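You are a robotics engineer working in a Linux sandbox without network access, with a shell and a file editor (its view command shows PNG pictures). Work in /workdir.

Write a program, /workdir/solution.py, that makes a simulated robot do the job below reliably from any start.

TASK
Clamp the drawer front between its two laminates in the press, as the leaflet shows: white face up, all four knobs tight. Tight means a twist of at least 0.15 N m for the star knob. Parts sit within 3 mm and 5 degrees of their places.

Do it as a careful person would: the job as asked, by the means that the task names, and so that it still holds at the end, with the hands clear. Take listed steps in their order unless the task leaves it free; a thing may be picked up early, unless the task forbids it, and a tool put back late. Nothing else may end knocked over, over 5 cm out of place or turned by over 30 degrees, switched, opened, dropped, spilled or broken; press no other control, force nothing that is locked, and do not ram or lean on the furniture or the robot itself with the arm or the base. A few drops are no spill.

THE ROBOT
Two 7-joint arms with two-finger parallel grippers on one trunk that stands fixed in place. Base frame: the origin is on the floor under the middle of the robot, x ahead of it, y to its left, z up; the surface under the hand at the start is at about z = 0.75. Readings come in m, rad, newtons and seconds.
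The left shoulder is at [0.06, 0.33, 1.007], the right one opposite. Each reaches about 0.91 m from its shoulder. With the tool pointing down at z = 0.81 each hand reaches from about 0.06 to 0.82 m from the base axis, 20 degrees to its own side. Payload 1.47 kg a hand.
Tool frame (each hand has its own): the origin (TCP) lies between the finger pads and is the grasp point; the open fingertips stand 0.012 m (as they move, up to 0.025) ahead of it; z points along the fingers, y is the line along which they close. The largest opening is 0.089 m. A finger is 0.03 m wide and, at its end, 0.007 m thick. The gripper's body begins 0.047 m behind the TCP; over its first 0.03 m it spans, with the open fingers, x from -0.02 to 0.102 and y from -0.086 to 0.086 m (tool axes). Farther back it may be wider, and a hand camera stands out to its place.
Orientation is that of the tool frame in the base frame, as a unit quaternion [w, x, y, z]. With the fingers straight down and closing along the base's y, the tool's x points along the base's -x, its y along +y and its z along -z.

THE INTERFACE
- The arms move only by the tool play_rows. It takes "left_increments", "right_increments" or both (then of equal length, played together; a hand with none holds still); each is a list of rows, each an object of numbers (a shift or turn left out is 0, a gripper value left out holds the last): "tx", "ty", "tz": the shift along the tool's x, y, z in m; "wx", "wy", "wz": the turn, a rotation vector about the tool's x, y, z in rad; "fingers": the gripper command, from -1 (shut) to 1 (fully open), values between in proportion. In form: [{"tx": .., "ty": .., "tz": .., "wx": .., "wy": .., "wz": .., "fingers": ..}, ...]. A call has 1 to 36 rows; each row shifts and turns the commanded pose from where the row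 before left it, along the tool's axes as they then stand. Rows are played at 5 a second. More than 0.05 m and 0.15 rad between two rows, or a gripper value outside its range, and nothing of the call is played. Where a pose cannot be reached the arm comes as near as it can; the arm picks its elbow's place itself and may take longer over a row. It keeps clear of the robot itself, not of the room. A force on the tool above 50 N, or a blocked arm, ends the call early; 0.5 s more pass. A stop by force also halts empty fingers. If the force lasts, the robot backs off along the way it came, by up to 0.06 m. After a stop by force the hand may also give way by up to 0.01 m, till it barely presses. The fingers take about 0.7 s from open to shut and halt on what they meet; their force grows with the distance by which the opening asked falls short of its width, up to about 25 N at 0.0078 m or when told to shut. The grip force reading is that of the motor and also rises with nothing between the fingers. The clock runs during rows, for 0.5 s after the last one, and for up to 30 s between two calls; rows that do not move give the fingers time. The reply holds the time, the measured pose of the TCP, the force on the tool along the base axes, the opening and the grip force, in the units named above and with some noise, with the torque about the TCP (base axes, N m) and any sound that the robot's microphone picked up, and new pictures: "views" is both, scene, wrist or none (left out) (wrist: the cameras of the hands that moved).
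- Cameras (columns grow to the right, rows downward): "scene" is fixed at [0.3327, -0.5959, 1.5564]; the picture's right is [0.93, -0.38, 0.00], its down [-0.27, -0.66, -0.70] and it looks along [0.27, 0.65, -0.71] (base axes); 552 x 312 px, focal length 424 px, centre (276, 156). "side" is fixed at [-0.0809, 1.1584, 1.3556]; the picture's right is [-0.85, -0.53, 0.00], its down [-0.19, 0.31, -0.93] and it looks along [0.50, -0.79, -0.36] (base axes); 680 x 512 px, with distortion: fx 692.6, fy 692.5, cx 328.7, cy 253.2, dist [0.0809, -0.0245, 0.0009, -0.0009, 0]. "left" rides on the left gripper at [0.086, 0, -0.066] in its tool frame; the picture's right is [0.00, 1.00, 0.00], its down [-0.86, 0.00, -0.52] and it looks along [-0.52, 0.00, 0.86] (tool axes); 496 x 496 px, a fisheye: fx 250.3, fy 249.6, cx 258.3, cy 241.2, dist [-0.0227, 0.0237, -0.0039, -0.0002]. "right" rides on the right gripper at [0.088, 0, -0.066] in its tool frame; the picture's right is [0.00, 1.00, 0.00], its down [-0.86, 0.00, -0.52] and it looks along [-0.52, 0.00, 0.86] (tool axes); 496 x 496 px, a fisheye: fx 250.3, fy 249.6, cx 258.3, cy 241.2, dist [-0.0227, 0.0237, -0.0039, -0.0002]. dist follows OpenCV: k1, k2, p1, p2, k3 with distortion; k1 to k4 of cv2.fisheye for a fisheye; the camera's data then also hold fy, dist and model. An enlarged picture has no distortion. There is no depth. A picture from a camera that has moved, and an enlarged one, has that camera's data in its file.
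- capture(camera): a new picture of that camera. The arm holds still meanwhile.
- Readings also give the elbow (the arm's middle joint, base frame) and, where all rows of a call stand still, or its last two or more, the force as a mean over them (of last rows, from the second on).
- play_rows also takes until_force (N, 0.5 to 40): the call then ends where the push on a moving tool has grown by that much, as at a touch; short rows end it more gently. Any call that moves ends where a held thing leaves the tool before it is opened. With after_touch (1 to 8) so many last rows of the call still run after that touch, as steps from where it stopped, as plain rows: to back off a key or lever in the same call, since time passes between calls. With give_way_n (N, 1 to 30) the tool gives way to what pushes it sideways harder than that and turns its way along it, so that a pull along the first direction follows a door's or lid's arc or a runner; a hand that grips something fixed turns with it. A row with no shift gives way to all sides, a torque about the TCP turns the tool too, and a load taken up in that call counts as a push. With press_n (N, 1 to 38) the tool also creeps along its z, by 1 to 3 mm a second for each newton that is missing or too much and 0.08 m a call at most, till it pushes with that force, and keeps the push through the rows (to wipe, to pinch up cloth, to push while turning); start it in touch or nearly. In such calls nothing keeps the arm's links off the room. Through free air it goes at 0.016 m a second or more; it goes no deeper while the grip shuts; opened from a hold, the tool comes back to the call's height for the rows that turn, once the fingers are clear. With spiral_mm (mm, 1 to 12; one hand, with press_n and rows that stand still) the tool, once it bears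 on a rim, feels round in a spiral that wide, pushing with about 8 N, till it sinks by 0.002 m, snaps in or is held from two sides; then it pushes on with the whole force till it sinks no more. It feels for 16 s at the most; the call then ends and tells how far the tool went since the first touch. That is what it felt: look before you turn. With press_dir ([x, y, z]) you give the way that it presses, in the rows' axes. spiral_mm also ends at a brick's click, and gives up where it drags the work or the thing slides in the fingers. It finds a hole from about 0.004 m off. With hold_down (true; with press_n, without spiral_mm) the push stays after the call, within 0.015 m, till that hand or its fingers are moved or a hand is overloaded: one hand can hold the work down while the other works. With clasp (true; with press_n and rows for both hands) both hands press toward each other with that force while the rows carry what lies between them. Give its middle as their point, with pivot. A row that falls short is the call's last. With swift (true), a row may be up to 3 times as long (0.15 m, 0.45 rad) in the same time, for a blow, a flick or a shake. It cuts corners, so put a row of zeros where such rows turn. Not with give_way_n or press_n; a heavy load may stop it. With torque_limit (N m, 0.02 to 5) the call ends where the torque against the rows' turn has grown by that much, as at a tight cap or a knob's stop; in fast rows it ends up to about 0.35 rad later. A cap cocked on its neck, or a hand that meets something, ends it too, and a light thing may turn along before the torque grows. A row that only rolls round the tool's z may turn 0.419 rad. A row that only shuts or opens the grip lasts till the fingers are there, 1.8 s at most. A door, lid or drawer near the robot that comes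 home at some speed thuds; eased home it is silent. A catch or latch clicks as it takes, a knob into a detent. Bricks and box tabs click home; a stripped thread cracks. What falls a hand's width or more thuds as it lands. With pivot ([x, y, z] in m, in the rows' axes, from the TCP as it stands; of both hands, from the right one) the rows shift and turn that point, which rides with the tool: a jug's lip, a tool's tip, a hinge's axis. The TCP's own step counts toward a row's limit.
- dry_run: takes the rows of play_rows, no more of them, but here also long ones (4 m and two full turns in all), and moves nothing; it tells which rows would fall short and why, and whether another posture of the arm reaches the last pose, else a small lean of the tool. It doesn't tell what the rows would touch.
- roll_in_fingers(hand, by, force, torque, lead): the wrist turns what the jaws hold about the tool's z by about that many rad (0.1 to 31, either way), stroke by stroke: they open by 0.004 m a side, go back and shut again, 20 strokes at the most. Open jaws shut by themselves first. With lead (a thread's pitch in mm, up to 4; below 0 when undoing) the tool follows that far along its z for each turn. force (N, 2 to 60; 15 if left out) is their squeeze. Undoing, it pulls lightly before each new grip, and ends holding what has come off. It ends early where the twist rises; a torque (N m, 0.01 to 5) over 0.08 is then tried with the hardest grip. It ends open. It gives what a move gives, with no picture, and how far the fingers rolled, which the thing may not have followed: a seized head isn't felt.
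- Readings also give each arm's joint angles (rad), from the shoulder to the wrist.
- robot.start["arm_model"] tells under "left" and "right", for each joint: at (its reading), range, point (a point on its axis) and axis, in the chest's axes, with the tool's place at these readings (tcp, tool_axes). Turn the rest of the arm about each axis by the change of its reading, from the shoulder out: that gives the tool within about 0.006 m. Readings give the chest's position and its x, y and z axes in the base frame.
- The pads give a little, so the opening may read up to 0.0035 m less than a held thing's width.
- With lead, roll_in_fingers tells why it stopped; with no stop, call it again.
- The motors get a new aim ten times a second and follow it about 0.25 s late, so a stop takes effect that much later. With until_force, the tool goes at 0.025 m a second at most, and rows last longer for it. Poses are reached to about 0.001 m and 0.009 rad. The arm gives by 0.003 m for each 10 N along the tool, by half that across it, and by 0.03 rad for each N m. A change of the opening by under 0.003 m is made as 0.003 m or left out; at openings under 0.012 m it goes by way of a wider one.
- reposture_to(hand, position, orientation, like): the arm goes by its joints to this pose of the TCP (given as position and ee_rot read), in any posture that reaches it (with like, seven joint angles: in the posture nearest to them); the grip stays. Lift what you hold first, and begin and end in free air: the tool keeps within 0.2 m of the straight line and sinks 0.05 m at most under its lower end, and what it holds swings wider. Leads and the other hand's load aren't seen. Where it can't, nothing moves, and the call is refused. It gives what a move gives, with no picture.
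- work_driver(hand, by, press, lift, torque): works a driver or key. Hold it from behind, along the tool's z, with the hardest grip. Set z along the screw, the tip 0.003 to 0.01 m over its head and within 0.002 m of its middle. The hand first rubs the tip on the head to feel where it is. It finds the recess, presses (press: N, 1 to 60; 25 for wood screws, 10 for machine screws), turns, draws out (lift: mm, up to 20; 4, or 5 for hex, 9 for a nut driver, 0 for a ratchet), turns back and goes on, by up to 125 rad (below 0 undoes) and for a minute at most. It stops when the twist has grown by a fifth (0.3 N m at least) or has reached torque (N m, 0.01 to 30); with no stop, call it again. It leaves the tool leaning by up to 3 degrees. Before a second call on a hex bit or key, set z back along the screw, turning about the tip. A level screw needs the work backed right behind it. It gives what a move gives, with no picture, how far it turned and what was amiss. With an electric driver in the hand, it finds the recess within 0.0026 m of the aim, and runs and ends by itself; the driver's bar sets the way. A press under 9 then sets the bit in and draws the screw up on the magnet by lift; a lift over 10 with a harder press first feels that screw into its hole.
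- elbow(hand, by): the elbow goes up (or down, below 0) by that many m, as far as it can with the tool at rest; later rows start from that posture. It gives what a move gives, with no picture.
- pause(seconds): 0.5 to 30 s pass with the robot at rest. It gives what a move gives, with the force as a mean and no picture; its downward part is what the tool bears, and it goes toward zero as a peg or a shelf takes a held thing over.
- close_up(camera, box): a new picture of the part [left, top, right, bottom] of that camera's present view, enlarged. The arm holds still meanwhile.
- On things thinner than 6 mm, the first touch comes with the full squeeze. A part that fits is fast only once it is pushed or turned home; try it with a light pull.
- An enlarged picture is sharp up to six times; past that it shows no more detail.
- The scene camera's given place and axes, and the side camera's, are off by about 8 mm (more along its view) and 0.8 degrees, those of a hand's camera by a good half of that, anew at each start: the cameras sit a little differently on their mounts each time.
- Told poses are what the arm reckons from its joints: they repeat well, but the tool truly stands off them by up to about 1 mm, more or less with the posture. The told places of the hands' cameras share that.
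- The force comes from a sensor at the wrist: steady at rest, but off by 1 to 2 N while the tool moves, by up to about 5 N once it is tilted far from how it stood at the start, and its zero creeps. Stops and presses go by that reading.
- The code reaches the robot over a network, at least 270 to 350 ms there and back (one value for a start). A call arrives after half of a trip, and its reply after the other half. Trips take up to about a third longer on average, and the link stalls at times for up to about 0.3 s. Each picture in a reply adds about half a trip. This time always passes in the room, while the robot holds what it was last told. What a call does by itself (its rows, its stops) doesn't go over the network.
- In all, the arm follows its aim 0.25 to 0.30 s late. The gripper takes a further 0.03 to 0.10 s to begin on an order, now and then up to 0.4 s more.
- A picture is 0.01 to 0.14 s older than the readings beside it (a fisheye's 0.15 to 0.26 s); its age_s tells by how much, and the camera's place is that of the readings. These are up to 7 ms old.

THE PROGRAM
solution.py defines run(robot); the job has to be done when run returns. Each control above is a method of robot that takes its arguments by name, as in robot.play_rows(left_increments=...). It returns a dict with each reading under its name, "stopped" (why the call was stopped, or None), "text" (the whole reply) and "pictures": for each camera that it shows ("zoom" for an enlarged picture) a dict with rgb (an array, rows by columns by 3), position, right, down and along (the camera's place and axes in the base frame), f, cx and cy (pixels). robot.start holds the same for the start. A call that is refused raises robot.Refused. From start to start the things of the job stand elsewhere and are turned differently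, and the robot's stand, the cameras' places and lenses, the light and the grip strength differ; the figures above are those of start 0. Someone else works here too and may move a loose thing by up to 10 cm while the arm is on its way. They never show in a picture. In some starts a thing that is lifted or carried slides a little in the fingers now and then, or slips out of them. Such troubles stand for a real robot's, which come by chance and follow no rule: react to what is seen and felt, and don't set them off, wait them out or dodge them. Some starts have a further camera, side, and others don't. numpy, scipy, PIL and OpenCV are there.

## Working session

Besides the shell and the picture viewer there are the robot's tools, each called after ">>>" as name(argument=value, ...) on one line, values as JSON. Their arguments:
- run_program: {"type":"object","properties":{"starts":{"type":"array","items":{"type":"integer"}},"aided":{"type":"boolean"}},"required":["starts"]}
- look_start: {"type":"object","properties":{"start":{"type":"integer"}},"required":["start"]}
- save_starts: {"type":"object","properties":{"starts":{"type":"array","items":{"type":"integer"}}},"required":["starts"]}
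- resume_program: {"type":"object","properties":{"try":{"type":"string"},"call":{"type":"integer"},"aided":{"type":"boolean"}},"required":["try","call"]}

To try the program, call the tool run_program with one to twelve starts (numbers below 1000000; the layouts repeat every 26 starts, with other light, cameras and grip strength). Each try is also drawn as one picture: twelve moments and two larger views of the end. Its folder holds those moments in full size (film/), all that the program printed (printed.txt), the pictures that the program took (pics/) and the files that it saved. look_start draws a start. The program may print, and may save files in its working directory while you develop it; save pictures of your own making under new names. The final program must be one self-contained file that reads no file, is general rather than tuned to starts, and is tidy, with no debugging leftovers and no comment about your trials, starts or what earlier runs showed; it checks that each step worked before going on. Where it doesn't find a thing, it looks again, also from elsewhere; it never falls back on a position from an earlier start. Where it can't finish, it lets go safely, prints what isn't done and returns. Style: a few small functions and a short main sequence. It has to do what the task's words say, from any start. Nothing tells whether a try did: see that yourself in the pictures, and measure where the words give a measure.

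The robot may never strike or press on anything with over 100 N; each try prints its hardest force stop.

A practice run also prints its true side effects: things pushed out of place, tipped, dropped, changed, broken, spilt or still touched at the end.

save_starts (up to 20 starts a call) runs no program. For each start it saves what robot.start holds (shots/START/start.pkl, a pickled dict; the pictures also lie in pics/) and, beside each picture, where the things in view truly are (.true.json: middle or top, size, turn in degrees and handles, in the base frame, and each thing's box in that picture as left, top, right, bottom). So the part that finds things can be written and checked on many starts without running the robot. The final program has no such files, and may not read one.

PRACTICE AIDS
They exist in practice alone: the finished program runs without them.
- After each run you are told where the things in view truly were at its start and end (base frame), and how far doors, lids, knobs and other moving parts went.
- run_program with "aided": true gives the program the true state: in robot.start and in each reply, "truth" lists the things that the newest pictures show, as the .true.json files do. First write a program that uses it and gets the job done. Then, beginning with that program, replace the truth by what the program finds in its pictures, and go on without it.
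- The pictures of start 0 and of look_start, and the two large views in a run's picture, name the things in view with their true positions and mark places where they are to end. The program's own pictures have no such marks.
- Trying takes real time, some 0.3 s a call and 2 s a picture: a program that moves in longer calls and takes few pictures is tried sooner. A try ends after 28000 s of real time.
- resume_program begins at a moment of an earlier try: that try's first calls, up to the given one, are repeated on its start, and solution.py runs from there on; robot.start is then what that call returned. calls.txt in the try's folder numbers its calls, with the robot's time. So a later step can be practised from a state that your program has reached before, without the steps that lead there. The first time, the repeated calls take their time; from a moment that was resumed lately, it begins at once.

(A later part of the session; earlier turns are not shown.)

>>> run_program(starts=[163,165,166,167,168,169,170,171,172,173,174,175])

```text
start 163: the program ran to its end; ended at 1252 s after 582 calls; force stops 0; side effects: none; picture: runs/044_start163/film.png
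truly, at the start (base frame, m): brown backing laminate middle [0.605, 0.275, 0.779], turned 0.0 degrees; plywood drawer front middle [0.605, 0.361, 0.785], turned 0.0 degrees; white face laminate middle [0.605, 0.447, 0.779], turned 0.0 degrees; red pressing block middle [0.605, -0.045, 0.787], turned 0.0 degrees; clamping bar middle [0.605, -0.117, 0.777], turned 0.0 degrees; clamping bar middle [0.605, -0.171, 0.777], turned 0.0 degrees; steel spacer middle [0.442, -0.158, 0.755], turned 24.0 degrees; steel spacer middle [0.724, -0.252, 0.773], turned -159.0 degrees; steel spacer middle [0.602, -0.23, 0.773], turned -179.0 degrees; steel spacer middle [0.791, -0.192, 0.773], turned -156.0 degrees; star knob middle [0.725, 0.22, 0.779], turned -90.0 degrees; star knob middle [0.725, 0.15, 0.779], turned -90.0 degrees; star knob middle [0.725, 0.08, 0.779], turned -90.0 degrees; star knob middle [0.725, 0.01, 0.779], turned -90.0 degrees; laminate press middle [0.595, 0.115, 0.823], turned -90.0 degrees; laminate chip middle [0.39, -0.165, 0.751], turned -30.0 degrees
truly, at the end (base frame, m): brown backing laminate middle [0.594, 0.115, 0.8], turned -90.0 degrees; plywood drawer front middle [0.595, 0.115, 0.808], turned -90.0 degrees; white face laminate middle [0.595, 0.115, 0.816], turned -90.0 degrees; red pressing block middle [0.595, 0.115, 0.826], turned -90.0 degrees; clamping bar middle [0.594, 0.07, 0.844], turned 1.0 degrees; clamping bar middle [0.594, 0.16, 0.844], turned 0.0 degrees; steel spacer middle [0.547, 0.07, 0.858], turned 68.0 degrees; steel spacer middle [0.643, 0.159, 0.858], turned -114.0 degrees; steel spacer middle [0.642, 0.069, 0.858], turned 178.0 degrees; steel spacer middle [0.546, 0.16, 0.858], turned -124.0 degrees; star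 knob middle [0.642, 0.07, 0.874], turned -74.0 degrees; star knob middle [0.642, 0.16, 0.874], turned -30.0 degrees; star knob middle [0.546, 0.16, 0.874], turned -178.0 degrees; star knob middle [0.546, 0.07, 0.874], turned 175.0 degrees; used sanding disc middle [0.535, 0.605, 0.851], turned -90.0 degrees; grinder pad middle [0.535, 0.605, 0.844], turned to 0.0 degrees (shut 0.0, open 360.0)
truly, parts that move: grinder pad turns from 0 (shut) to 360 (open) degrees: 0 at the start, 0 to 0 on the way, 0 at the end
Trying again: the bar isn't where it was seen.
The press is loaded and all four knobs are tight.

start 165: the program ran to its end; ended at 1302 s after 594 calls; force stops 0; side effects: none; picture: runs/044_start165/film.png
truly, at the start (base frame, m): brown backing laminate middle [0.605, 0.275, 0.779], turned 0.0 degrees; plywood drawer front middle [0.605, 0.361, 0.785], turned 0.0 degrees; white face laminate middle [0.605, 0.447, 0.779], turned 0.0 degrees; red pressing block middle [0.605, -0.045, 0.787], turned 0.0 degrees; clamping bar middle [0.605, -0.117, 0.777], turned 0.0 degrees; clamping bar middle [0.605, -0.171, 0.777], turned 0.0 degrees; steel spacer middle [0.51, -0.187, 0.773], turned -141.0 degrees; steel spacer middle [0.638, -0.208, 0.773], turned 173.0 degrees; steel spacer middle [0.705, -0.22, 0.773], turned -150.0 degrees; steel spacer middle [0.72, -0.178, 0.773], turned -87.0 degrees; star knob middle [0.725, 0.22, 0.779], turned -90.0 degrees; star knob middle [0.725, 0.15, 0.779], turned -90.0 degrees; star knob middle [0.725, 0.08, 0.779], turned -90.0 degrees; star knob middle [0.725, 0.01, 0.779], turned -90.0 degrees; laminate chip middle [0.39, -0.165, 0.751], turned -30.0 degrees; laminate press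 middle [0.595, 0.115, 0.823], turned -90.0 degrees
truly, at the end (base frame, m): brown backing laminate middle [0.595, 0.115, 0.8], turned -91.0 degrees; plywood drawer front middle [0.596, 0.114, 0.808], turned -90.0 degrees; white face laminate middle [0.595, 0.114, 0.816], turned -91.0 degrees; red pressing block middle [0.596, 0.115, 0.826], turned -90.0 degrees; clamping bar middle [0.596, 0.07, 0.844], turned 1.0 degrees; clamping bar middle [0.595, 0.161, 0.844], turned 0.0 degrees; steel spacer middle [0.643, 0.069, 0.858], turned -126.0 degrees; steel spacer middle [0.643, 0.159, 0.858], turned -158.0 degrees; steel spacer middle [0.547, 0.07, 0.858], turned -110.0 degrees; steel spacer middle [0.547, 0.16, 0.858], turned -106.0 degrees; star knob middle [0.643, 0.069, 0.874], turned 149.0 degrees; star knob middle [0.643, 0.159, 0.874], turned -173.0 degrees; star knob middle [0.547, 0.07, 0.874], turned 121.0 degrees; star knob middle [0.547, 0.16, 0.874], turned -150.0 degrees; used sanding disc middle [0.535, 0.605, 0.851], turned -90.0 degrees; grinder pad middle [0.535, 0.605, 0.844], turned to 0.0 degrees (shut 0.0, open 360.0)
truly, parts that move: grinder pad turns from 0 (shut) to 360 (open) degrees: 0 at the start, 0 to 0 on the way, 0 at the end
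Trying again: the left arm was stopped: stopped in row 4 (left hand): the held thing left the tool; the commanded pose is now the measured one.
The press is loaded and all four knobs are tight.

start 166: the program ran to its end; ended at 1428 s after 643 calls; force stops 0; side effects: none; picture: runs/044_start166/film.png
truly, at the start (base frame, m): brown backing laminate middle [0.605, 0.375, 0.779], turned 0.0 degrees; plywood drawer front middle [0.605, 0.461, 0.785], turned 0.0 degrees; white face laminate middle [0.605, 0.547, 0.779], turned 0.0 degrees; red pressing block middle [0.605, 0.055, 0.787], turned 0.0 degrees; clamping bar middle [0.605, -0.017, 0.777], turned 0.0 degrees; clamping bar middle [0.605, -0.071, 0.777], turned 0.0 degrees; steel spacer middle [0.464, -0.116, 0.755], turned 63.0 degrees; steel spacer middle [0.626, -0.152, 0.773], turned 167.0 degrees; steel spacer middle [0.733, -0.057, 0.773], turned 128.0 degrees; steel spacer middle [0.568, -0.154, 0.773], turned -65.0 degrees; star knob middle [0.725, 0.32, 0.779], turned -90.0 degrees; star knob middle [0.725, 0.25, 0.779], turned -90.0 degrees; star knob middle [0.725, 0.18, 0.779], turned -90.0 degrees; star knob middle [0.725, 0.11, 0.779], turned -90.0 degrees; laminate chip middle [0.39, -0.065, 0.751], turned -30.0 degrees; laminate press middle [0.595, 0.215, 0.823], turned -90.0 degrees
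truly, at the end (base frame, m): brown backing laminate middle [0.595, 0.214, 0.8], turned -90.0 degrees; plywood drawer front middle [0.595, 0.215, 0.808], turned -90.0 degrees; white face laminate middle [0.595, 0.215, 0.816], turned -90.0 degrees; red pressing block middle [0.595, 0.215, 0.826], turned -90.0 degrees; clamping bar middle [0.594, 0.171, 0.844], turned 0.0 degrees; clamping bar middle [0.595, 0.26, 0.844], turned 0.0 degrees; steel spacer middle [0.642, 0.169, 0.858], turned 53.0 degrees; steel spacer middle [0.643, 0.26, 0.857], turned -158.0 degrees; steel spacer middle [0.547, 0.26, 0.857], turned 141.0 degrees; steel spacer middle [0.547, 0.17, 0.857], turned -36.0 degrees; star knob middle [0.643, 0.17, 0.874], turned 85.0 degrees; star knob middle [0.643, 0.26, 0.873], turned -14.0 degrees; star knob middle [0.547, 0.17, 0.873], turned -121.0 degrees; star knob middle [0.547, 0.26, 0.873], turned 145.0 degrees; used sanding disc middle [0.535, 0.705, 0.851], turned -90.0 degrees; grinder pad middle [0.535, 0.705, 0.844], turned to 0.0 degrees (shut 0.0, open 360.0)
truly, parts that move: grinder pad turns from 0 (shut) to 360 (open) degrees: 0 at the start, 0 to 0 on the way, 0 at the end
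Trying again: the right arm was stopped: stopped in row 5 (right hand): the held thing left the tool; the commanded pose is now the measured one.
Trying again: the left arm was stopped: stopped in row 7 (left hand): the held thing left the tool; the commanded pose is now the measured one.
The press is loaded and all four knobs are tight.

start 167: the program ran to its end; ended at 1323 s after 574 calls; force stops 0; side effects: none; picture: runs/044_start167/film.png
truly, at the start (base frame, m): brown backing laminate middle [0.605, 0.375, 0.779], turned 0.0 degrees; plywood drawer front middle [0.605, 0.461, 0.785], turned 0.0 degrees; white face laminate middle [0.605, 0.547, 0.779], turned 0.0 degrees; red pressing block middle [0.605, 0.055, 0.787], turned 0.0 degrees; clamping bar middle [0.605, -0.017, 0.777], turned 0.0 degrees; clamping bar middle [0.734, -0.128, 0.777], turned -88.0 degrees; steel spacer middle [0.556, -0.178, 0.755], turned 29.0 degrees; steel spacer middle [0.742, -0.032, 0.773], turned -139.0 degrees; steel spacer middle [0.664, -0.127, 0.773], turned -42.0 degrees; steel spacer middle [0.778, -0.087, 0.773], turned -174.0 degrees; star knob middle [0.725, 0.32, 0.779], turned -90.0 degrees; star knob middle [0.725, 0.25, 0.779], turned -90.0 degrees; star knob middle [0.71, 0.184, 0.779], turned 36.0 degrees; star knob middle [0.725, 0.11, 0.779], turned -90.0 degrees; laminate chip middle [0.39, -0.065, 0.751], turned -30.0 degrees; laminate press middle [0.595, 0.215, 0.823], turned -90.0 degrees
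truly, at the end (base frame, m): brown backing laminate middle [0.595, 0.215, 0.8], turned -90.0 degrees; plywood drawer front middle [0.596, 0.214, 0.808], turned -90.0 degrees; white face laminate middle [0.595, 0.214, 0.816], turned -90.0 degrees; red pressing block middle [0.595, 0.214, 0.826], turned -90.0 degrees; clamping bar middle [0.595, 0.26, 0.844], turned 0.0 degrees; clamping bar middle [0.595, 0.169, 0.844], turned 180.0 degrees; steel spacer middle [0.643, 0.17, 0.858], turned 97.0 degrees; steel spacer middle [0.547, 0.26, 0.858], turned -113.0 degrees; steel spacer middle [0.644, 0.26, 0.858], turned -14.0 degrees; steel spacer middle [0.548, 0.169, 0.858], turned -144.0 degrees; star knob middle [0.643, 0.17, 0.874], turned 149.0 degrees; star knob middle [0.643, 0.26, 0.874], turned 136.0 degrees; star knob middle [0.547, 0.17, 0.874], turned 35.0 degrees; star knob middle [0.547, 0.26, 0.874], turned -153.0 degrees; used sanding disc middle [0.535, 0.705, 0.851], turned -90.0 degrees; grinder pad middle [0.535, 0.705, 0.844], turned to 0.0 degrees (shut 0.0, open 360.0)
truly, parts that move: grinder pad turns from 0 (shut) to 360 (open) degrees: 0 at the start, 0 to 0 on the way, 0 at the end
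The press is loaded and all four knobs are tight.

start 168: the program ran to its end; ended at 1438 s after 625 calls; force stops 0; side effects: none; picture: runs/044_start168/film.png
truly, at the start (base frame, m): brown backing laminate middle [0.605, 0.375, 0.779], turned 0.0 degrees; plywood drawer front middle [0.605, 0.461, 0.785], turned 0.0 degrees; white face laminate middle [0.605, 0.547, 0.779], turned 0.0 degrees; red pressing block middle [0.605, 0.055, 0.787], turned 0.0 degrees; clamping bar middle [0.605, -0.017, 0.777], turned 0.0 degrees; clamping bar middle [0.661, -0.088, 0.777], turned 6.0 degrees; steel spacer middle [0.516, -0.08, 0.773], turned 95.0 degrees; steel spacer middle [0.752, -0.068, 0.773], turned -151.0 degrees; steel spacer middle [0.621, -0.19, 0.755], turned -36.0 degrees; steel spacer middle [0.797, -0.078, 0.773], turned -44.0 degrees; star knob middle [0.725, 0.32, 0.779], turned -90.0 degrees; star knob middle [0.725, 0.25, 0.779], turned -90.0 degrees; star knob middle [0.725, 0.18, 0.779], turned -90.0 degrees; star knob middle [0.725, 0.11, 0.779], turned -90.0 degrees; laminate press middle [0.595, 0.215, 0.823], turned -90.0 degrees
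truly, at the end (base frame, m): brown backing laminate middle [0.595, 0.215, 0.8], turned -90.0 degrees; plywood drawer front middle [0.595, 0.215, 0.808], turned -90.0 degrees; white face laminate middle [0.595, 0.214, 0.816], turned -90.0 degrees; red pressing block middle [0.594, 0.215, 0.826], turned -90.0 degrees; clamping bar middle [0.594, 0.259, 0.844], turned -1.0 degrees; clamping bar middle [0.595, 0.17, 0.844], turned 0.0 degrees; steel spacer middle [0.643, 0.169, 0.858], turned 143.0 degrees; steel spacer middle [0.547, 0.17, 0.858], turned -112.0 degrees; steel spacer middle [0.643, 0.259, 0.858], turned 23.0 degrees; steel spacer middle [0.547, 0.26, 0.858], turned -25.0 degrees; star knob middle [0.643, 0.17, 0.874], turned 119.0 degrees; star knob middle [0.643, 0.26, 0.874], turned 135.0 degrees; star knob middle [0.547, 0.17, 0.874], turned -60.0 degrees; star knob middle [0.547, 0.26, 0.874], turned 143.0 degrees; used sanding disc middle [0.535, 0.705, 0.851], turned -90.0 degrees; grinder pad middle [0.535, 0.705, 0.844], turned to 0.0 degrees (shut 0.0, open 360.0)
truly, parts that move: grinder pad turns from 0 (shut) to 360 (open) degrees: 0 at the start, 0 to 0 on the way, 0 at the end
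Trying again: the left arm was stopped: stopped in row 8 (left hand): the held thing left the tool; the commanded pose is now the measured one.
Trying again: the left arm was stopped: stopped in row 6 (left hand): the held thing left the tool; the commanded pose is now the measured one.
The press is loaded and all four knobs are tight.

start 169: the program ran to its end; ended at 1464 s after 652 calls; force stops 0; side effects: none; picture: runs/044_start169/film.png
truly, at the start (base frame, m): brown backing laminate middle [0.605, 0.275, 0.779], turned 0.0 degrees; plywood drawer front middle [0.605, 0.361, 0.785], turned 0.0 degrees; white face laminate middle [0.605, 0.447, 0.779], turned 0.0 degrees; red pressing block middle [0.605, -0.045, 0.787], turned 0.0 degrees; clamping bar middle [0.605, -0.117, 0.777], turned 0.0 degrees; clamping bar middle [0.605, -0.171, 0.777], turned 0.0 degrees; steel spacer middle [0.434, -0.267, 0.755], turned 7.0 degrees; steel spacer middle [0.736, -0.245, 0.773], turned 30.0 degrees; steel spacer middle [0.749, -0.178, 0.773], turned -64.0 degrees; steel spacer middle [0.676, -0.286, 0.755], turned -20.0 degrees; star knob middle [0.725, 0.22, 0.779], turned -90.0 degrees; star knob middle [0.725, 0.15, 0.779], turned -90.0 degrees; star knob middle [0.725, 0.08, 0.779], turned -90.0 degrees; star knob middle [0.725, 0.01, 0.779], turned -90.0 degrees; laminate chip middle [0.39, -0.165, 0.751], turned -30.0 degrees; laminate press middle [0.595, 0.115, 0.823], turned -90.0 degrees
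truly, at the end (base frame, m): brown backing laminate middle [0.595, 0.115, 0.8], turned -90.0 degrees; plywood drawer front middle [0.595, 0.115, 0.808], turned -90.0 degrees; white face laminate middle [0.595, 0.115, 0.816], turned -90.0 degrees; red pressing block middle [0.595, 0.114, 0.826], turned -90.0 degrees; clamping bar middle [0.595, 0.07, 0.844], turned 0.0 degrees; clamping bar middle [0.594, 0.159, 0.844], turned 0.0 degrees; steel spacer middle [0.643, 0.07, 0.858], turned 22.0 degrees; steel spacer middle [0.547, 0.07, 0.858], turned 68.0 degrees; steel spacer middle [0.547, 0.161, 0.858], turned -32.0 degrees; steel spacer middle [0.642, 0.16, 0.858], turned 111.0 degrees; star knob middle [0.643, 0.07, 0.874], turned -46.0 degrees; star knob middle [0.643, 0.16, 0.874], turned -30.0 degrees; star knob middle [0.547, 0.16, 0.874], turned -131.0 degrees; star knob middle [0.546, 0.07, 0.874], turned -166.0 degrees; used sanding disc middle [0.535, 0.605, 0.851], turned -90.0 degrees; grinder pad middle [0.535, 0.605, 0.844], turned to 0.0 degrees (shut 0.0, open 360.0)
truly, parts that move: grinder pad turns from 0 (shut) to 360 (open) degrees: 0 at the start, 0 to 0 on the way, 0 at the end
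Trying again: the left arm was stopped: stopped in row 13 (left hand): the held thing left the tool; the commanded pose is now the measured one.
Trying again: the left arm was stopped: stopped in row 9 (left hand): the held thing left the tool; the commanded pose is now the measured one.
Trying again: the bar isn't where it was seen.
Trying again: the right arm was stopped: stopped in row 7 (right hand): the held thing left the tool; the commanded pose is now the measured one.
The press is loaded and all four knobs are tight.

start 170: the program ran to its end; ended at 1338 s after 586 calls; force stops 0; side effects: none; picture: runs/044_start170/film.png
truly, at the start (base frame, m): brown backing laminate middle [0.605, 0.175, 0.779], turned 0.0 degrees; plywood drawer front middle [0.605, 0.261, 0.785], turned 0.0 degrees; white face laminate middle [0.605, 0.347, 0.779], turned 0.0 degrees; red pressing block middle [0.605, -0.145, 0.787], turned 0.0 degrees; clamping bar middle [0.605, -0.217, 0.777], turned 0.0 degrees; clamping bar middle [0.641, -0.315, 0.777], turned 97.0 degrees; steel spacer middle [0.507, -0.389, 0.755], turned 173.0 degrees; steel spacer middle [0.795, -0.274, 0.773], turned -3.0 degrees; steel spacer middle [0.727, -0.267, 0.773], turned -81.0 degrees; steel spacer middle [0.744, -0.308, 0.773], turned 109.0 degrees; star knob middle [0.725, 0.12, 0.779], turned -90.0 degrees; star knob middle [0.725, 0.05, 0.779], turned -90.0 degrees; star knob middle [0.725, -0.02, 0.779], turned -90.0 degrees; star knob middle [0.725, -0.09, 0.779], turned -90.0 degrees; laminate press middle [0.595, 0.015, 0.823], turned -90.0 degrees; laminate chip middle [0.39, -0.265, 0.751], turned -30.0 degrees
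truly, at the end (base frame, m): brown backing laminate middle [0.595, 0.014, 0.8], turned -90.0 degrees; plywood drawer front middle [0.594, 0.014, 0.808], turned -90.0 degrees; white face laminate middle [0.595, 0.014, 0.816], turned -90.0 degrees; red pressing block middle [0.595, 0.015, 0.825], turned 90.0 degrees; clamping bar middle [0.594, 0.06, 0.843], turned 0.0 degrees; clamping bar middle [0.595, -0.031, 0.844], turned 180.0 degrees; steel spacer middle [0.643, 0.06, 0.857], turned -82.0 degrees; steel spacer middle [0.546, 0.06, 0.857], turned 39.0 degrees; steel spacer middle [0.643, -0.03, 0.858], turned -50.0 degrees; steel spacer middle [0.547, -0.031, 0.857], turned 178.0 degrees; star knob middle [0.643, -0.031, 0.874], turned 158.0 degrees; star knob middle [0.547, -0.03, 0.873], turned 96.0 degrees; star knob middle [0.547, 0.06, 0.873], turned 153.0 degrees; star knob middle [0.643, 0.059, 0.873], turned 70.0 degrees; used sanding disc middle [0.535, 0.505, 0.851], turned -90.0 degrees; grinder pad middle [0.535, 0.505, 0.844], turned to 0.0 degrees (shut 0.0, open 360.0)
truly, parts that move: grinder pad turns from 0 (shut) to 360 (open) degrees: 0 at the start, 0 to 0 on the way, 0 at the end
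The press is loaded and all four knobs are tight.

start 171: the program ran to its end; ended at 1421 s after 613 calls; force stops 0; side effects: none; picture: runs/044_start171/film.png
truly, at the start (base frame, m): brown backing laminate middle [0.605, 0.275, 0.779], turned 0.0 degrees; plywood drawer front middle [0.605, 0.361, 0.785], turned 0.0 degrees; white face laminate middle [0.605, 0.447, 0.779], turned 0.0 degrees; red pressing block middle [0.605, -0.045, 0.787], turned 0.0 degrees; clamping bar middle [0.605, -0.117, 0.777], turned 0.0 degrees; clamping bar middle [0.605, -0.171, 0.777], turned 0.0 degrees; steel spacer middle [0.447, -0.19, 0.755], turned 21.0 degrees; steel spacer middle [0.58, -0.23, 0.773], turned -90.0 degrees; steel spacer middle [0.747, -0.213, 0.773], turned 77.0 degrees; steel spacer middle [0.711, -0.171, 0.773], turned -31.0 degrees; star knob middle [0.725, 0.22, 0.779], turned -90.0 degrees; star knob middle [0.725, 0.15, 0.779], turned -90.0 degrees; star knob middle [0.725, 0.08, 0.779], turned -90.0 degrees; star knob middle [0.725, 0.01, 0.779], turned -90.0 degrees; laminate chip middle [0.39, -0.165, 0.751], turned -30.0 degrees; laminate press middle [0.595, 0.115, 0.823], turned -90.0 degrees
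truly, at the end (base frame, m): brown backing laminate middle [0.595, 0.115, 0.8], turned -90.0 degrees; plywood drawer front middle [0.595, 0.114, 0.808], turned -90.0 degrees; white face laminate middle [0.595, 0.115, 0.816], turned -91.0 degrees; red pressing block middle [0.596, 0.115, 0.826], turned -90.0 degrees; clamping bar middle [0.596, 0.069, 0.844], turned 0.0 degrees; clamping bar middle [0.594, 0.16, 0.844], turned 0.0 degrees; steel spacer middle [0.643, 0.07, 0.858], turned -8.0 degrees; steel spacer middle [0.643, 0.16, 0.858], turned -68.0 degrees; steel spacer middle [0.547, 0.16, 0.858], turned 114.0 degrees; steel spacer middle [0.547, 0.07, 0.858], turned -1.0 degrees; star knob middle [0.643, 0.07, 0.874], turned -54.0 degrees; star knob middle [0.643, 0.16, 0.874], turned -31.0 degrees; star knob middle [0.547, 0.16, 0.874], turned -154.0 degrees; star knob middle [0.547, 0.07, 0.874], turned -172.0 degrees; used sanding disc middle [0.535, 0.605, 0.851], turned -90.0 degrees; grinder pad middle [0.535, 0.605, 0.844], turned to 0.0 degrees (shut 0.0, open 360.0)
truly, parts that move: grinder pad turns from 0 (shut) to 360 (open) degrees: 0 at the start, 0 to 0 on the way, 0 at the end
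Trying again: the left arm was stopped: stopped in row 17 (left hand): the held thing left the tool; the commanded pose is now the measured one.
Trying again: the fingers didn't get the spacer.
The press is loaded and all four knobs are tight.

start 172: the program ran to its end; ended at 1271 s after 577 calls; force stops 0; side effects: none; picture: runs/044_start172/film.png
truly, at the start (base frame, m): brown backing laminate middle [0.605, 0.275, 0.779], turned 0.0 degrees; plywood drawer front middle [0.605, 0.361, 0.785], turned 0.0 degrees; white face laminate middle [0.605, 0.447, 0.779], turned 0.0 degrees; red pressing block middle [0.605, -0.045, 0.787], turned 0.0 degrees; clamping bar middle [0.605, -0.117, 0.777], turned 0.0 degrees; clamping bar middle [0.7, -0.169, 0.777], turned 16.0 degrees; steel spacer middle [0.56, -0.285, 0.755], turned -77.0 degrees; steel spacer middle [0.574, -0.175, 0.773], turned 133.0 degrees; steel spacer middle [0.738, -0.253, 0.773], turned 106.0 degrees; steel spacer middle [0.779, -0.255, 0.773], turned -112.0 degrees; star knob middle [0.725, 0.22, 0.779], turned -90.0 degrees; star knob middle [0.725, 0.15, 0.779], turned -90.0 degrees; star knob middle [0.725, 0.08, 0.779], turned -90.0 degrees; star knob middle [0.725, 0.01, 0.779], turned -90.0 degrees; laminate chip middle [0.39, -0.165, 0.751], turned -30.0 degrees; laminate press middle [0.595, 0.115, 0.823], turned -90.0 degrees
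truly, at the end (base frame, m): brown backing laminate middle [0.595, 0.114, 0.8], turned -90.0 degrees; plywood drawer front middle [0.595, 0.114, 0.808], turned -90.0 degrees; white face laminate middle [0.595, 0.114, 0.816], turned -90.0 degrees; red pressing block middle [0.595, 0.114, 0.826], turned -90.0 degrees; clamping bar middle [0.596, 0.07, 0.844], turned 0.0 degrees; clamping bar middle [0.594, 0.16, 0.844], turned 0.0 degrees; steel spacer middle [0.643, 0.159, 0.858], turned 59.0 degrees; steel spacer middle [0.643, 0.069, 0.858], turned 143.0 degrees; steel spacer middle [0.547, 0.069, 0.858], turned 159.0 degrees; steel spacer middle [0.547, 0.16, 0.858], turned -67.0 degrees; star knob middle [0.643, 0.069, 0.874], turned -57.0 degrees; star knob middle [0.643, 0.159, 0.874], turned -30.0 degrees; star knob middle [0.547, 0.07, 0.874], turned 154.0 degrees; star knob middle [0.547, 0.16, 0.874], turned -118.0 degrees; used sanding disc middle [0.535, 0.605, 0.851], turned -90.0 degrees; grinder pad middle [0.535, 0.605, 0.844], turned to 0.0 degrees (shut 0.0, open 360.0)
truly, parts that move: grinder pad turns from 0 (shut) to 360 (open) degrees: 0 at the start, 0 to 0 on the way, 0 at the end
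The press is loaded and all four knobs are tight.

start 173: the program ran to its end; ended at 1757 s after 721 calls; force stops 0; side effects: none; picture: runs/044_start173/film.png
truly, at the start (base frame, m): brown backing laminate middle [0.605, 0.175, 0.779], turned 0.0 degrees; plywood drawer front middle [0.605, 0.261, 0.785], turned 0.0 degrees; white face laminate middle [0.605, 0.347, 0.779], turned 0.0 degrees; red pressing block middle [0.605, -0.145, 0.787], turned 0.0 degrees; clamping bar middle [0.674, -0.208, 0.777], turned 6.0 degrees; clamping bar middle [0.605, -0.271, 0.777], turned 0.0 degrees; steel spacer middle [0.46, -0.278, 0.76], turned -73.0 degrees; steel spacer middle [0.623, -0.342, 0.773], turned -177.0 degrees; steel spacer middle [0.712, -0.254, 0.773], turned 80.0 degrees; steel spacer middle [0.768, -0.23, 0.773], turned 132.0 degrees; star knob middle [0.725, 0.12, 0.779], turned -90.0 degrees; star knob middle [0.725, 0.05, 0.779], turned -90.0 degrees; star knob middle [0.725, -0.02, 0.779], turned -90.0 degrees; star knob middle [0.725, -0.09, 0.779], turned -90.0 degrees; laminate press middle [0.595, 0.015, 0.823], turned -90.0 degrees; laminate chip middle [0.39, -0.265, 0.751], turned -30.0 degrees
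truly, at the end (base frame, m): brown backing laminate middle [0.595, 0.014, 0.8], turned -90.0 degrees; plywood drawer front middle [0.595, 0.014, 0.808], turned -90.0 degrees; white face laminate middle [0.595, 0.014, 0.816], turned -90.0 degrees; red pressing block middle [0.595, 0.014, 0.826], turned 90.0 degrees; clamping bar middle [0.595, -0.03, 0.844], turned 0.0 degrees; clamping bar middle [0.595, 0.06, 0.844], turned -1.0 degrees; steel spacer middle [0.643, -0.032, 0.858], turned -36.0 degrees; steel spacer middle [0.644, 0.059, 0.858], turned -147.0 degrees; steel spacer middle [0.547, -0.031, 0.858], turned 99.0 degrees; steel spacer middle [0.547, 0.06, 0.858], turned 113.0 degrees; star knob middle [0.643, 0.059, 0.874], turned -139.0 degrees; star knob middle [0.547, -0.03, 0.874], turned 153.0 degrees; star knob middle [0.547, 0.06, 0.874], turned -137.0 degrees; star knob middle [0.643, -0.031, 0.874], turned -98.0 degrees; used sanding disc middle [0.535, 0.505, 0.851], turned -90.0 degrees; grinder pad middle [0.535, 0.505, 0.844], turned to 0.0 degrees (shut 0.0, open 360.0)
truly, parts that move: grinder pad turns from 0 (shut) to 360 (open) degrees: 0 at the start, 0 to 0 on the way, 0 at the end
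Trying again: the fingers didn't get the spacer.
The press is loaded and all four knobs are tight.

start 174: the program ran to its end; ended at 1323 s after 593 calls; force stops 0; side effects: none; picture: runs/044_start174/film.png
truly, at the start (base frame, m): brown backing laminate middle [0.605, 0.325, 0.779], turned 0.0 degrees; plywood drawer front middle [0.605, 0.411, 0.785], turned 0.0 degrees; white face laminate middle [0.605, 0.497, 0.779], turned 0.0 degrees; red pressing block middle [0.605, 0.005, 0.787], turned 0.0 degrees; clamping bar middle [0.605, -0.067, 0.777], turned 0.0 degrees; clamping bar middle [0.753, -0.124, 0.777], turned -116.0 degrees; steel spacer middle [0.478, -0.228, 0.755], turned -123.0 degrees; steel spacer middle [0.603, -0.106, 0.773], turned 102.0 degrees; steel spacer middle [0.589, -0.147, 0.773], turned -95.0 degrees; steel spacer middle [0.674, -0.11, 0.773], turned -124.0 degrees; star knob middle [0.725, 0.27, 0.779], turned -90.0 degrees; star knob middle [0.725, 0.2, 0.779], turned -90.0 degrees; star knob middle [0.725, 0.13, 0.779], turned -90.0 degrees; star knob middle [0.725, 0.06, 0.779], turned -90.0 degrees; laminate chip middle [0.39, -0.115, 0.751], turned -30.0 degrees; laminate press middle [0.595, 0.165, 0.823], turned -90.0 degrees
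truly, at the end (base frame, m): brown backing laminate middle [0.595, 0.164, 0.8], turned -90.0 degrees; plywood drawer front middle [0.595, 0.165, 0.808], turned -90.0 degrees; white face laminate middle [0.595, 0.165, 0.816], turned -90.0 degrees; red pressing block middle [0.595, 0.165, 0.826], turned -90.0 degrees; clamping bar middle [0.594, 0.119, 0.844], turned 0.0 degrees; clamping bar middle [0.595, 0.21, 0.844], turned 179.0 degrees; steel spacer middle [0.547, 0.119, 0.857], turned -160.0 degrees; steel spacer middle [0.547, 0.209, 0.858], turned 112.0 degrees; steel spacer middle [0.642, 0.119, 0.858], turned -81.0 degrees; steel spacer middle [0.643, 0.209, 0.858], turned -113.0 degrees; star knob middle [0.643, 0.12, 0.874], turned 92.0 degrees; star knob middle [0.643, 0.21, 0.874], turned 88.0 degrees; star knob middle [0.547, 0.21, 0.874], turned 120.0 degrees; star knob middle [0.547, 0.12, 0.873], turned 89.0 degrees; used sanding disc middle [0.535, 0.655, 0.851], turned -90.0 degrees; grinder pad middle [0.535, 0.655, 0.844], turned to 0.0 degrees (shut 0.0, open 360.0)
truly, parts that move: grinder pad turns from 0 (shut) to 360 (open) degrees: 0 at the start, 0 to 0 on the way, 0 at the end
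The press is loaded and all four knobs are tight.

start 175: the program ran to its end; ended at 1267 s after 587 calls; force stops 0; side effects: none; picture: runs/044_start175/film.png
truly, at the start (base frame, m): brown backing laminate middle [0.605, 0.275, 0.779], turned 0.0 degrees; plywood drawer front middle [0.605, 0.361, 0.785], turned 0.0 degrees; white face laminate middle [0.605, 0.447, 0.779], turned 0.0 degrees; red pressing block middle [0.605, -0.045, 0.787], turned 0.0 degrees; clamping bar middle [0.605, -0.117, 0.777], turned 0.0 degrees; clamping bar middle [0.631, -0.175, 0.777], turned -3.0 degrees; steel spacer middle [0.446, -0.184, 0.755], turned 12.0 degrees; steel spacer middle [0.775, -0.237, 0.773], turned 107.0 degrees; steel spacer middle [0.728, -0.124, 0.773], turned -136.0 degrees; steel spacer middle [0.784, -0.148, 0.773], turned -140.0 degrees; star knob middle [0.725, 0.22, 0.779], turned -90.0 degrees; star knob middle [0.725, 0.15, 0.779], turned -90.0 degrees; star knob middle [0.725, 0.08, 0.779], turned -90.0 degrees; star knob middle [0.725, 0.01, 0.779], turned -90.0 degrees; laminate chip middle [0.39, -0.165, 0.751], turned -30.0 degrees; laminate press middle [0.595, 0.115, 0.823], turned -90.0 degrees
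truly, at the end (base frame, m): brown backing laminate middle [0.595, 0.115, 0.8], turned -90.0 degrees; plywood drawer front middle [0.596, 0.114, 0.808], turned -90.0 degrees; white face laminate middle [0.595, 0.115, 0.816], turned -90.0 degrees; red pressing block middle [0.595, 0.115, 0.826], turned -90.0 degrees; clamping bar middle [0.595, 0.069, 0.844], turned 0.0 degrees; clamping bar middle [0.594, 0.161, 0.844], turned 0.0 degrees; steel spacer middle [0.643, 0.069, 0.858], turned -19.0 degrees; steel spacer middle [0.547, 0.069, 0.858], turned 158.0 degrees; steel spacer middle [0.643, 0.159, 0.858], turned -113.0 degrees; steel spacer middle [0.547, 0.16, 0.858], turned -112.0 degrees; star knob middle [0.643, 0.069, 0.874], turned -80.0 degrees; star knob middle [0.643, 0.159, 0.874], turned 172.0 degrees; star knob middle [0.547, 0.07, 0.874], turned 104.0 degrees; star knob middle [0.547, 0.16, 0.874], turned -132.0 degrees; used sanding disc middle [0.535, 0.605, 0.851], turned -90.0 degrees; grinder pad middle [0.535, 0.605, 0.844], turned to 0.0 degrees (shut 0.0, open 360.0)
truly, parts that move: grinder pad turns from 0 (shut) to 360 (open) degrees: 0 at the start, 0 to 0 on the way, 0 at the end
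The press is loaded and all four knobs are tight.
```

```bash
cd /workdir && cmp solution.py final_044.py && cmp solution.py runs/044_start175/solution.py && echo same; grep -n 'log(' solution.py; ls -d runs/04[4-9]*; for d in runs/044_*; do echo "$d slips=$(grep -c 'held thing left' $d/printed.txt) missed=$(grep -c "didn't get" $d/printed.txt) moved=$(grep -c "isn't where" $d/printed.txt) $(tail -1 $d/printed.txt)"; done
python3 - <<'E'
import cv2,glob,numpy as np
ims=[]
for d in sorted(glob.glob('/workdir/runs/044_*')):
    im=cv2.imread(d+'/film.png'); h,w=im.shape[:2]
    c=im[600:,:640].copy(); cv2.putText(c,d[-3:],(5,30),0,0.9,(0,0,255),2); ims.append(c)
H=min(i.shape[0] for i in ims); ims=[i[:H] for i in ims]
cv2.imwrite('/workdir/v/ends044.png',np.vstack([np.hstack(ims[i:i+3]) for i in range(0,12,3)]))
E
```

```text
same
390:        red, green, blue = np.log(seen / view.cast / COLOURS[part])
runs/044_start163
runs/044_start165
runs/044_start166
runs/044_start167
runs/044_start168
runs/044_start169
runs/044_start170
runs/044_start171
runs/044_start172
runs/044_start173
runs/044_start174
runs/044_start175
runs/044_start163 slips=0 missed=0 moved=1 The press is loaded and all four knobs are tight.
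runs/044_start165 slips=1 missed=0 moved=0 The press is loaded and all four knobs are tight.
runs/044_start166 slips=2 missed=0 moved=0 The press is loaded and all four knobs are tight.
runs/044_start167 slips=0 missed=0 moved=0 The press is loaded and all four knobs are tight.
runs/044_start168 slips=2 missed=0 moved=0 The press is loaded and all four knobs are tight.
runs/044_start169 slips=3 missed=0 moved=1 The press is loaded and all four knobs are tight.
runs/044_start170 slips=0 missed=0 moved=0 The press is loaded and all four knobs are tight.
runs/044_start171 slips=1 missed=1 moved=0 The press is loaded and all four knobs are tight.
runs/044_start172 slips=0 missed=0 moved=0 The press is loaded and all four knobs are tight.
runs/044_start173 slips=0 missed=1 moved=0 The press is loaded and all four knobs are tight.
runs/044_start174 slips=0 missed=0 moved=0 The press is loaded and all four knobs are tight.
runs/044_start175 slips=0 missed=0 moved=0 The press is loaded and all four knobs are tight.
```

View /workdir/v/ends044.png

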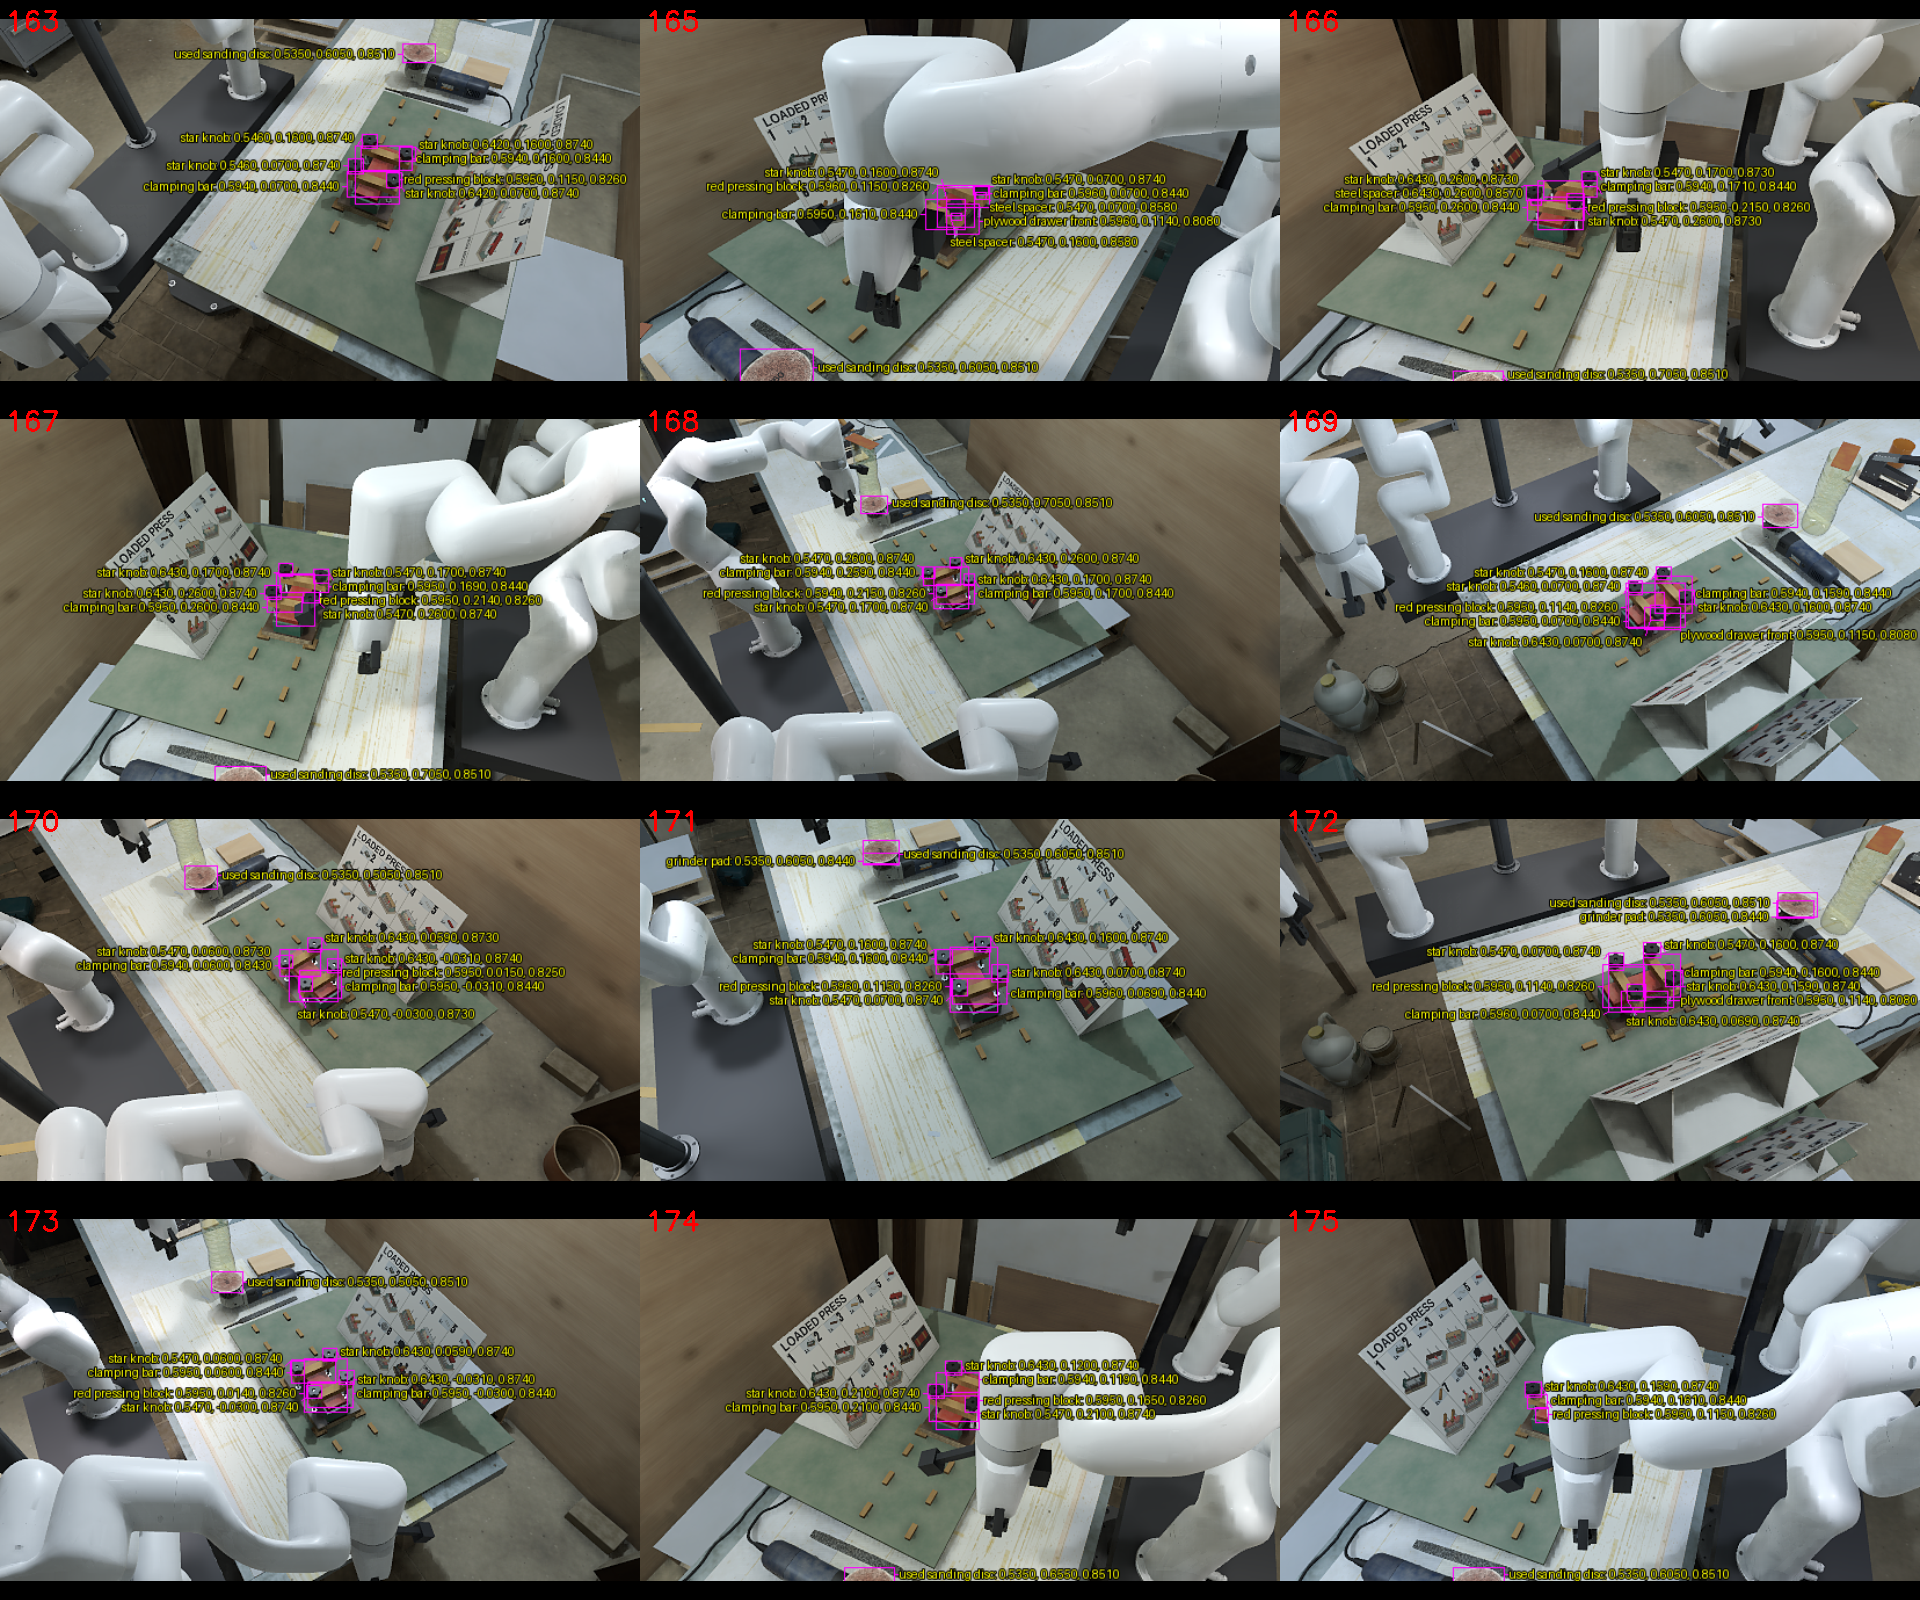

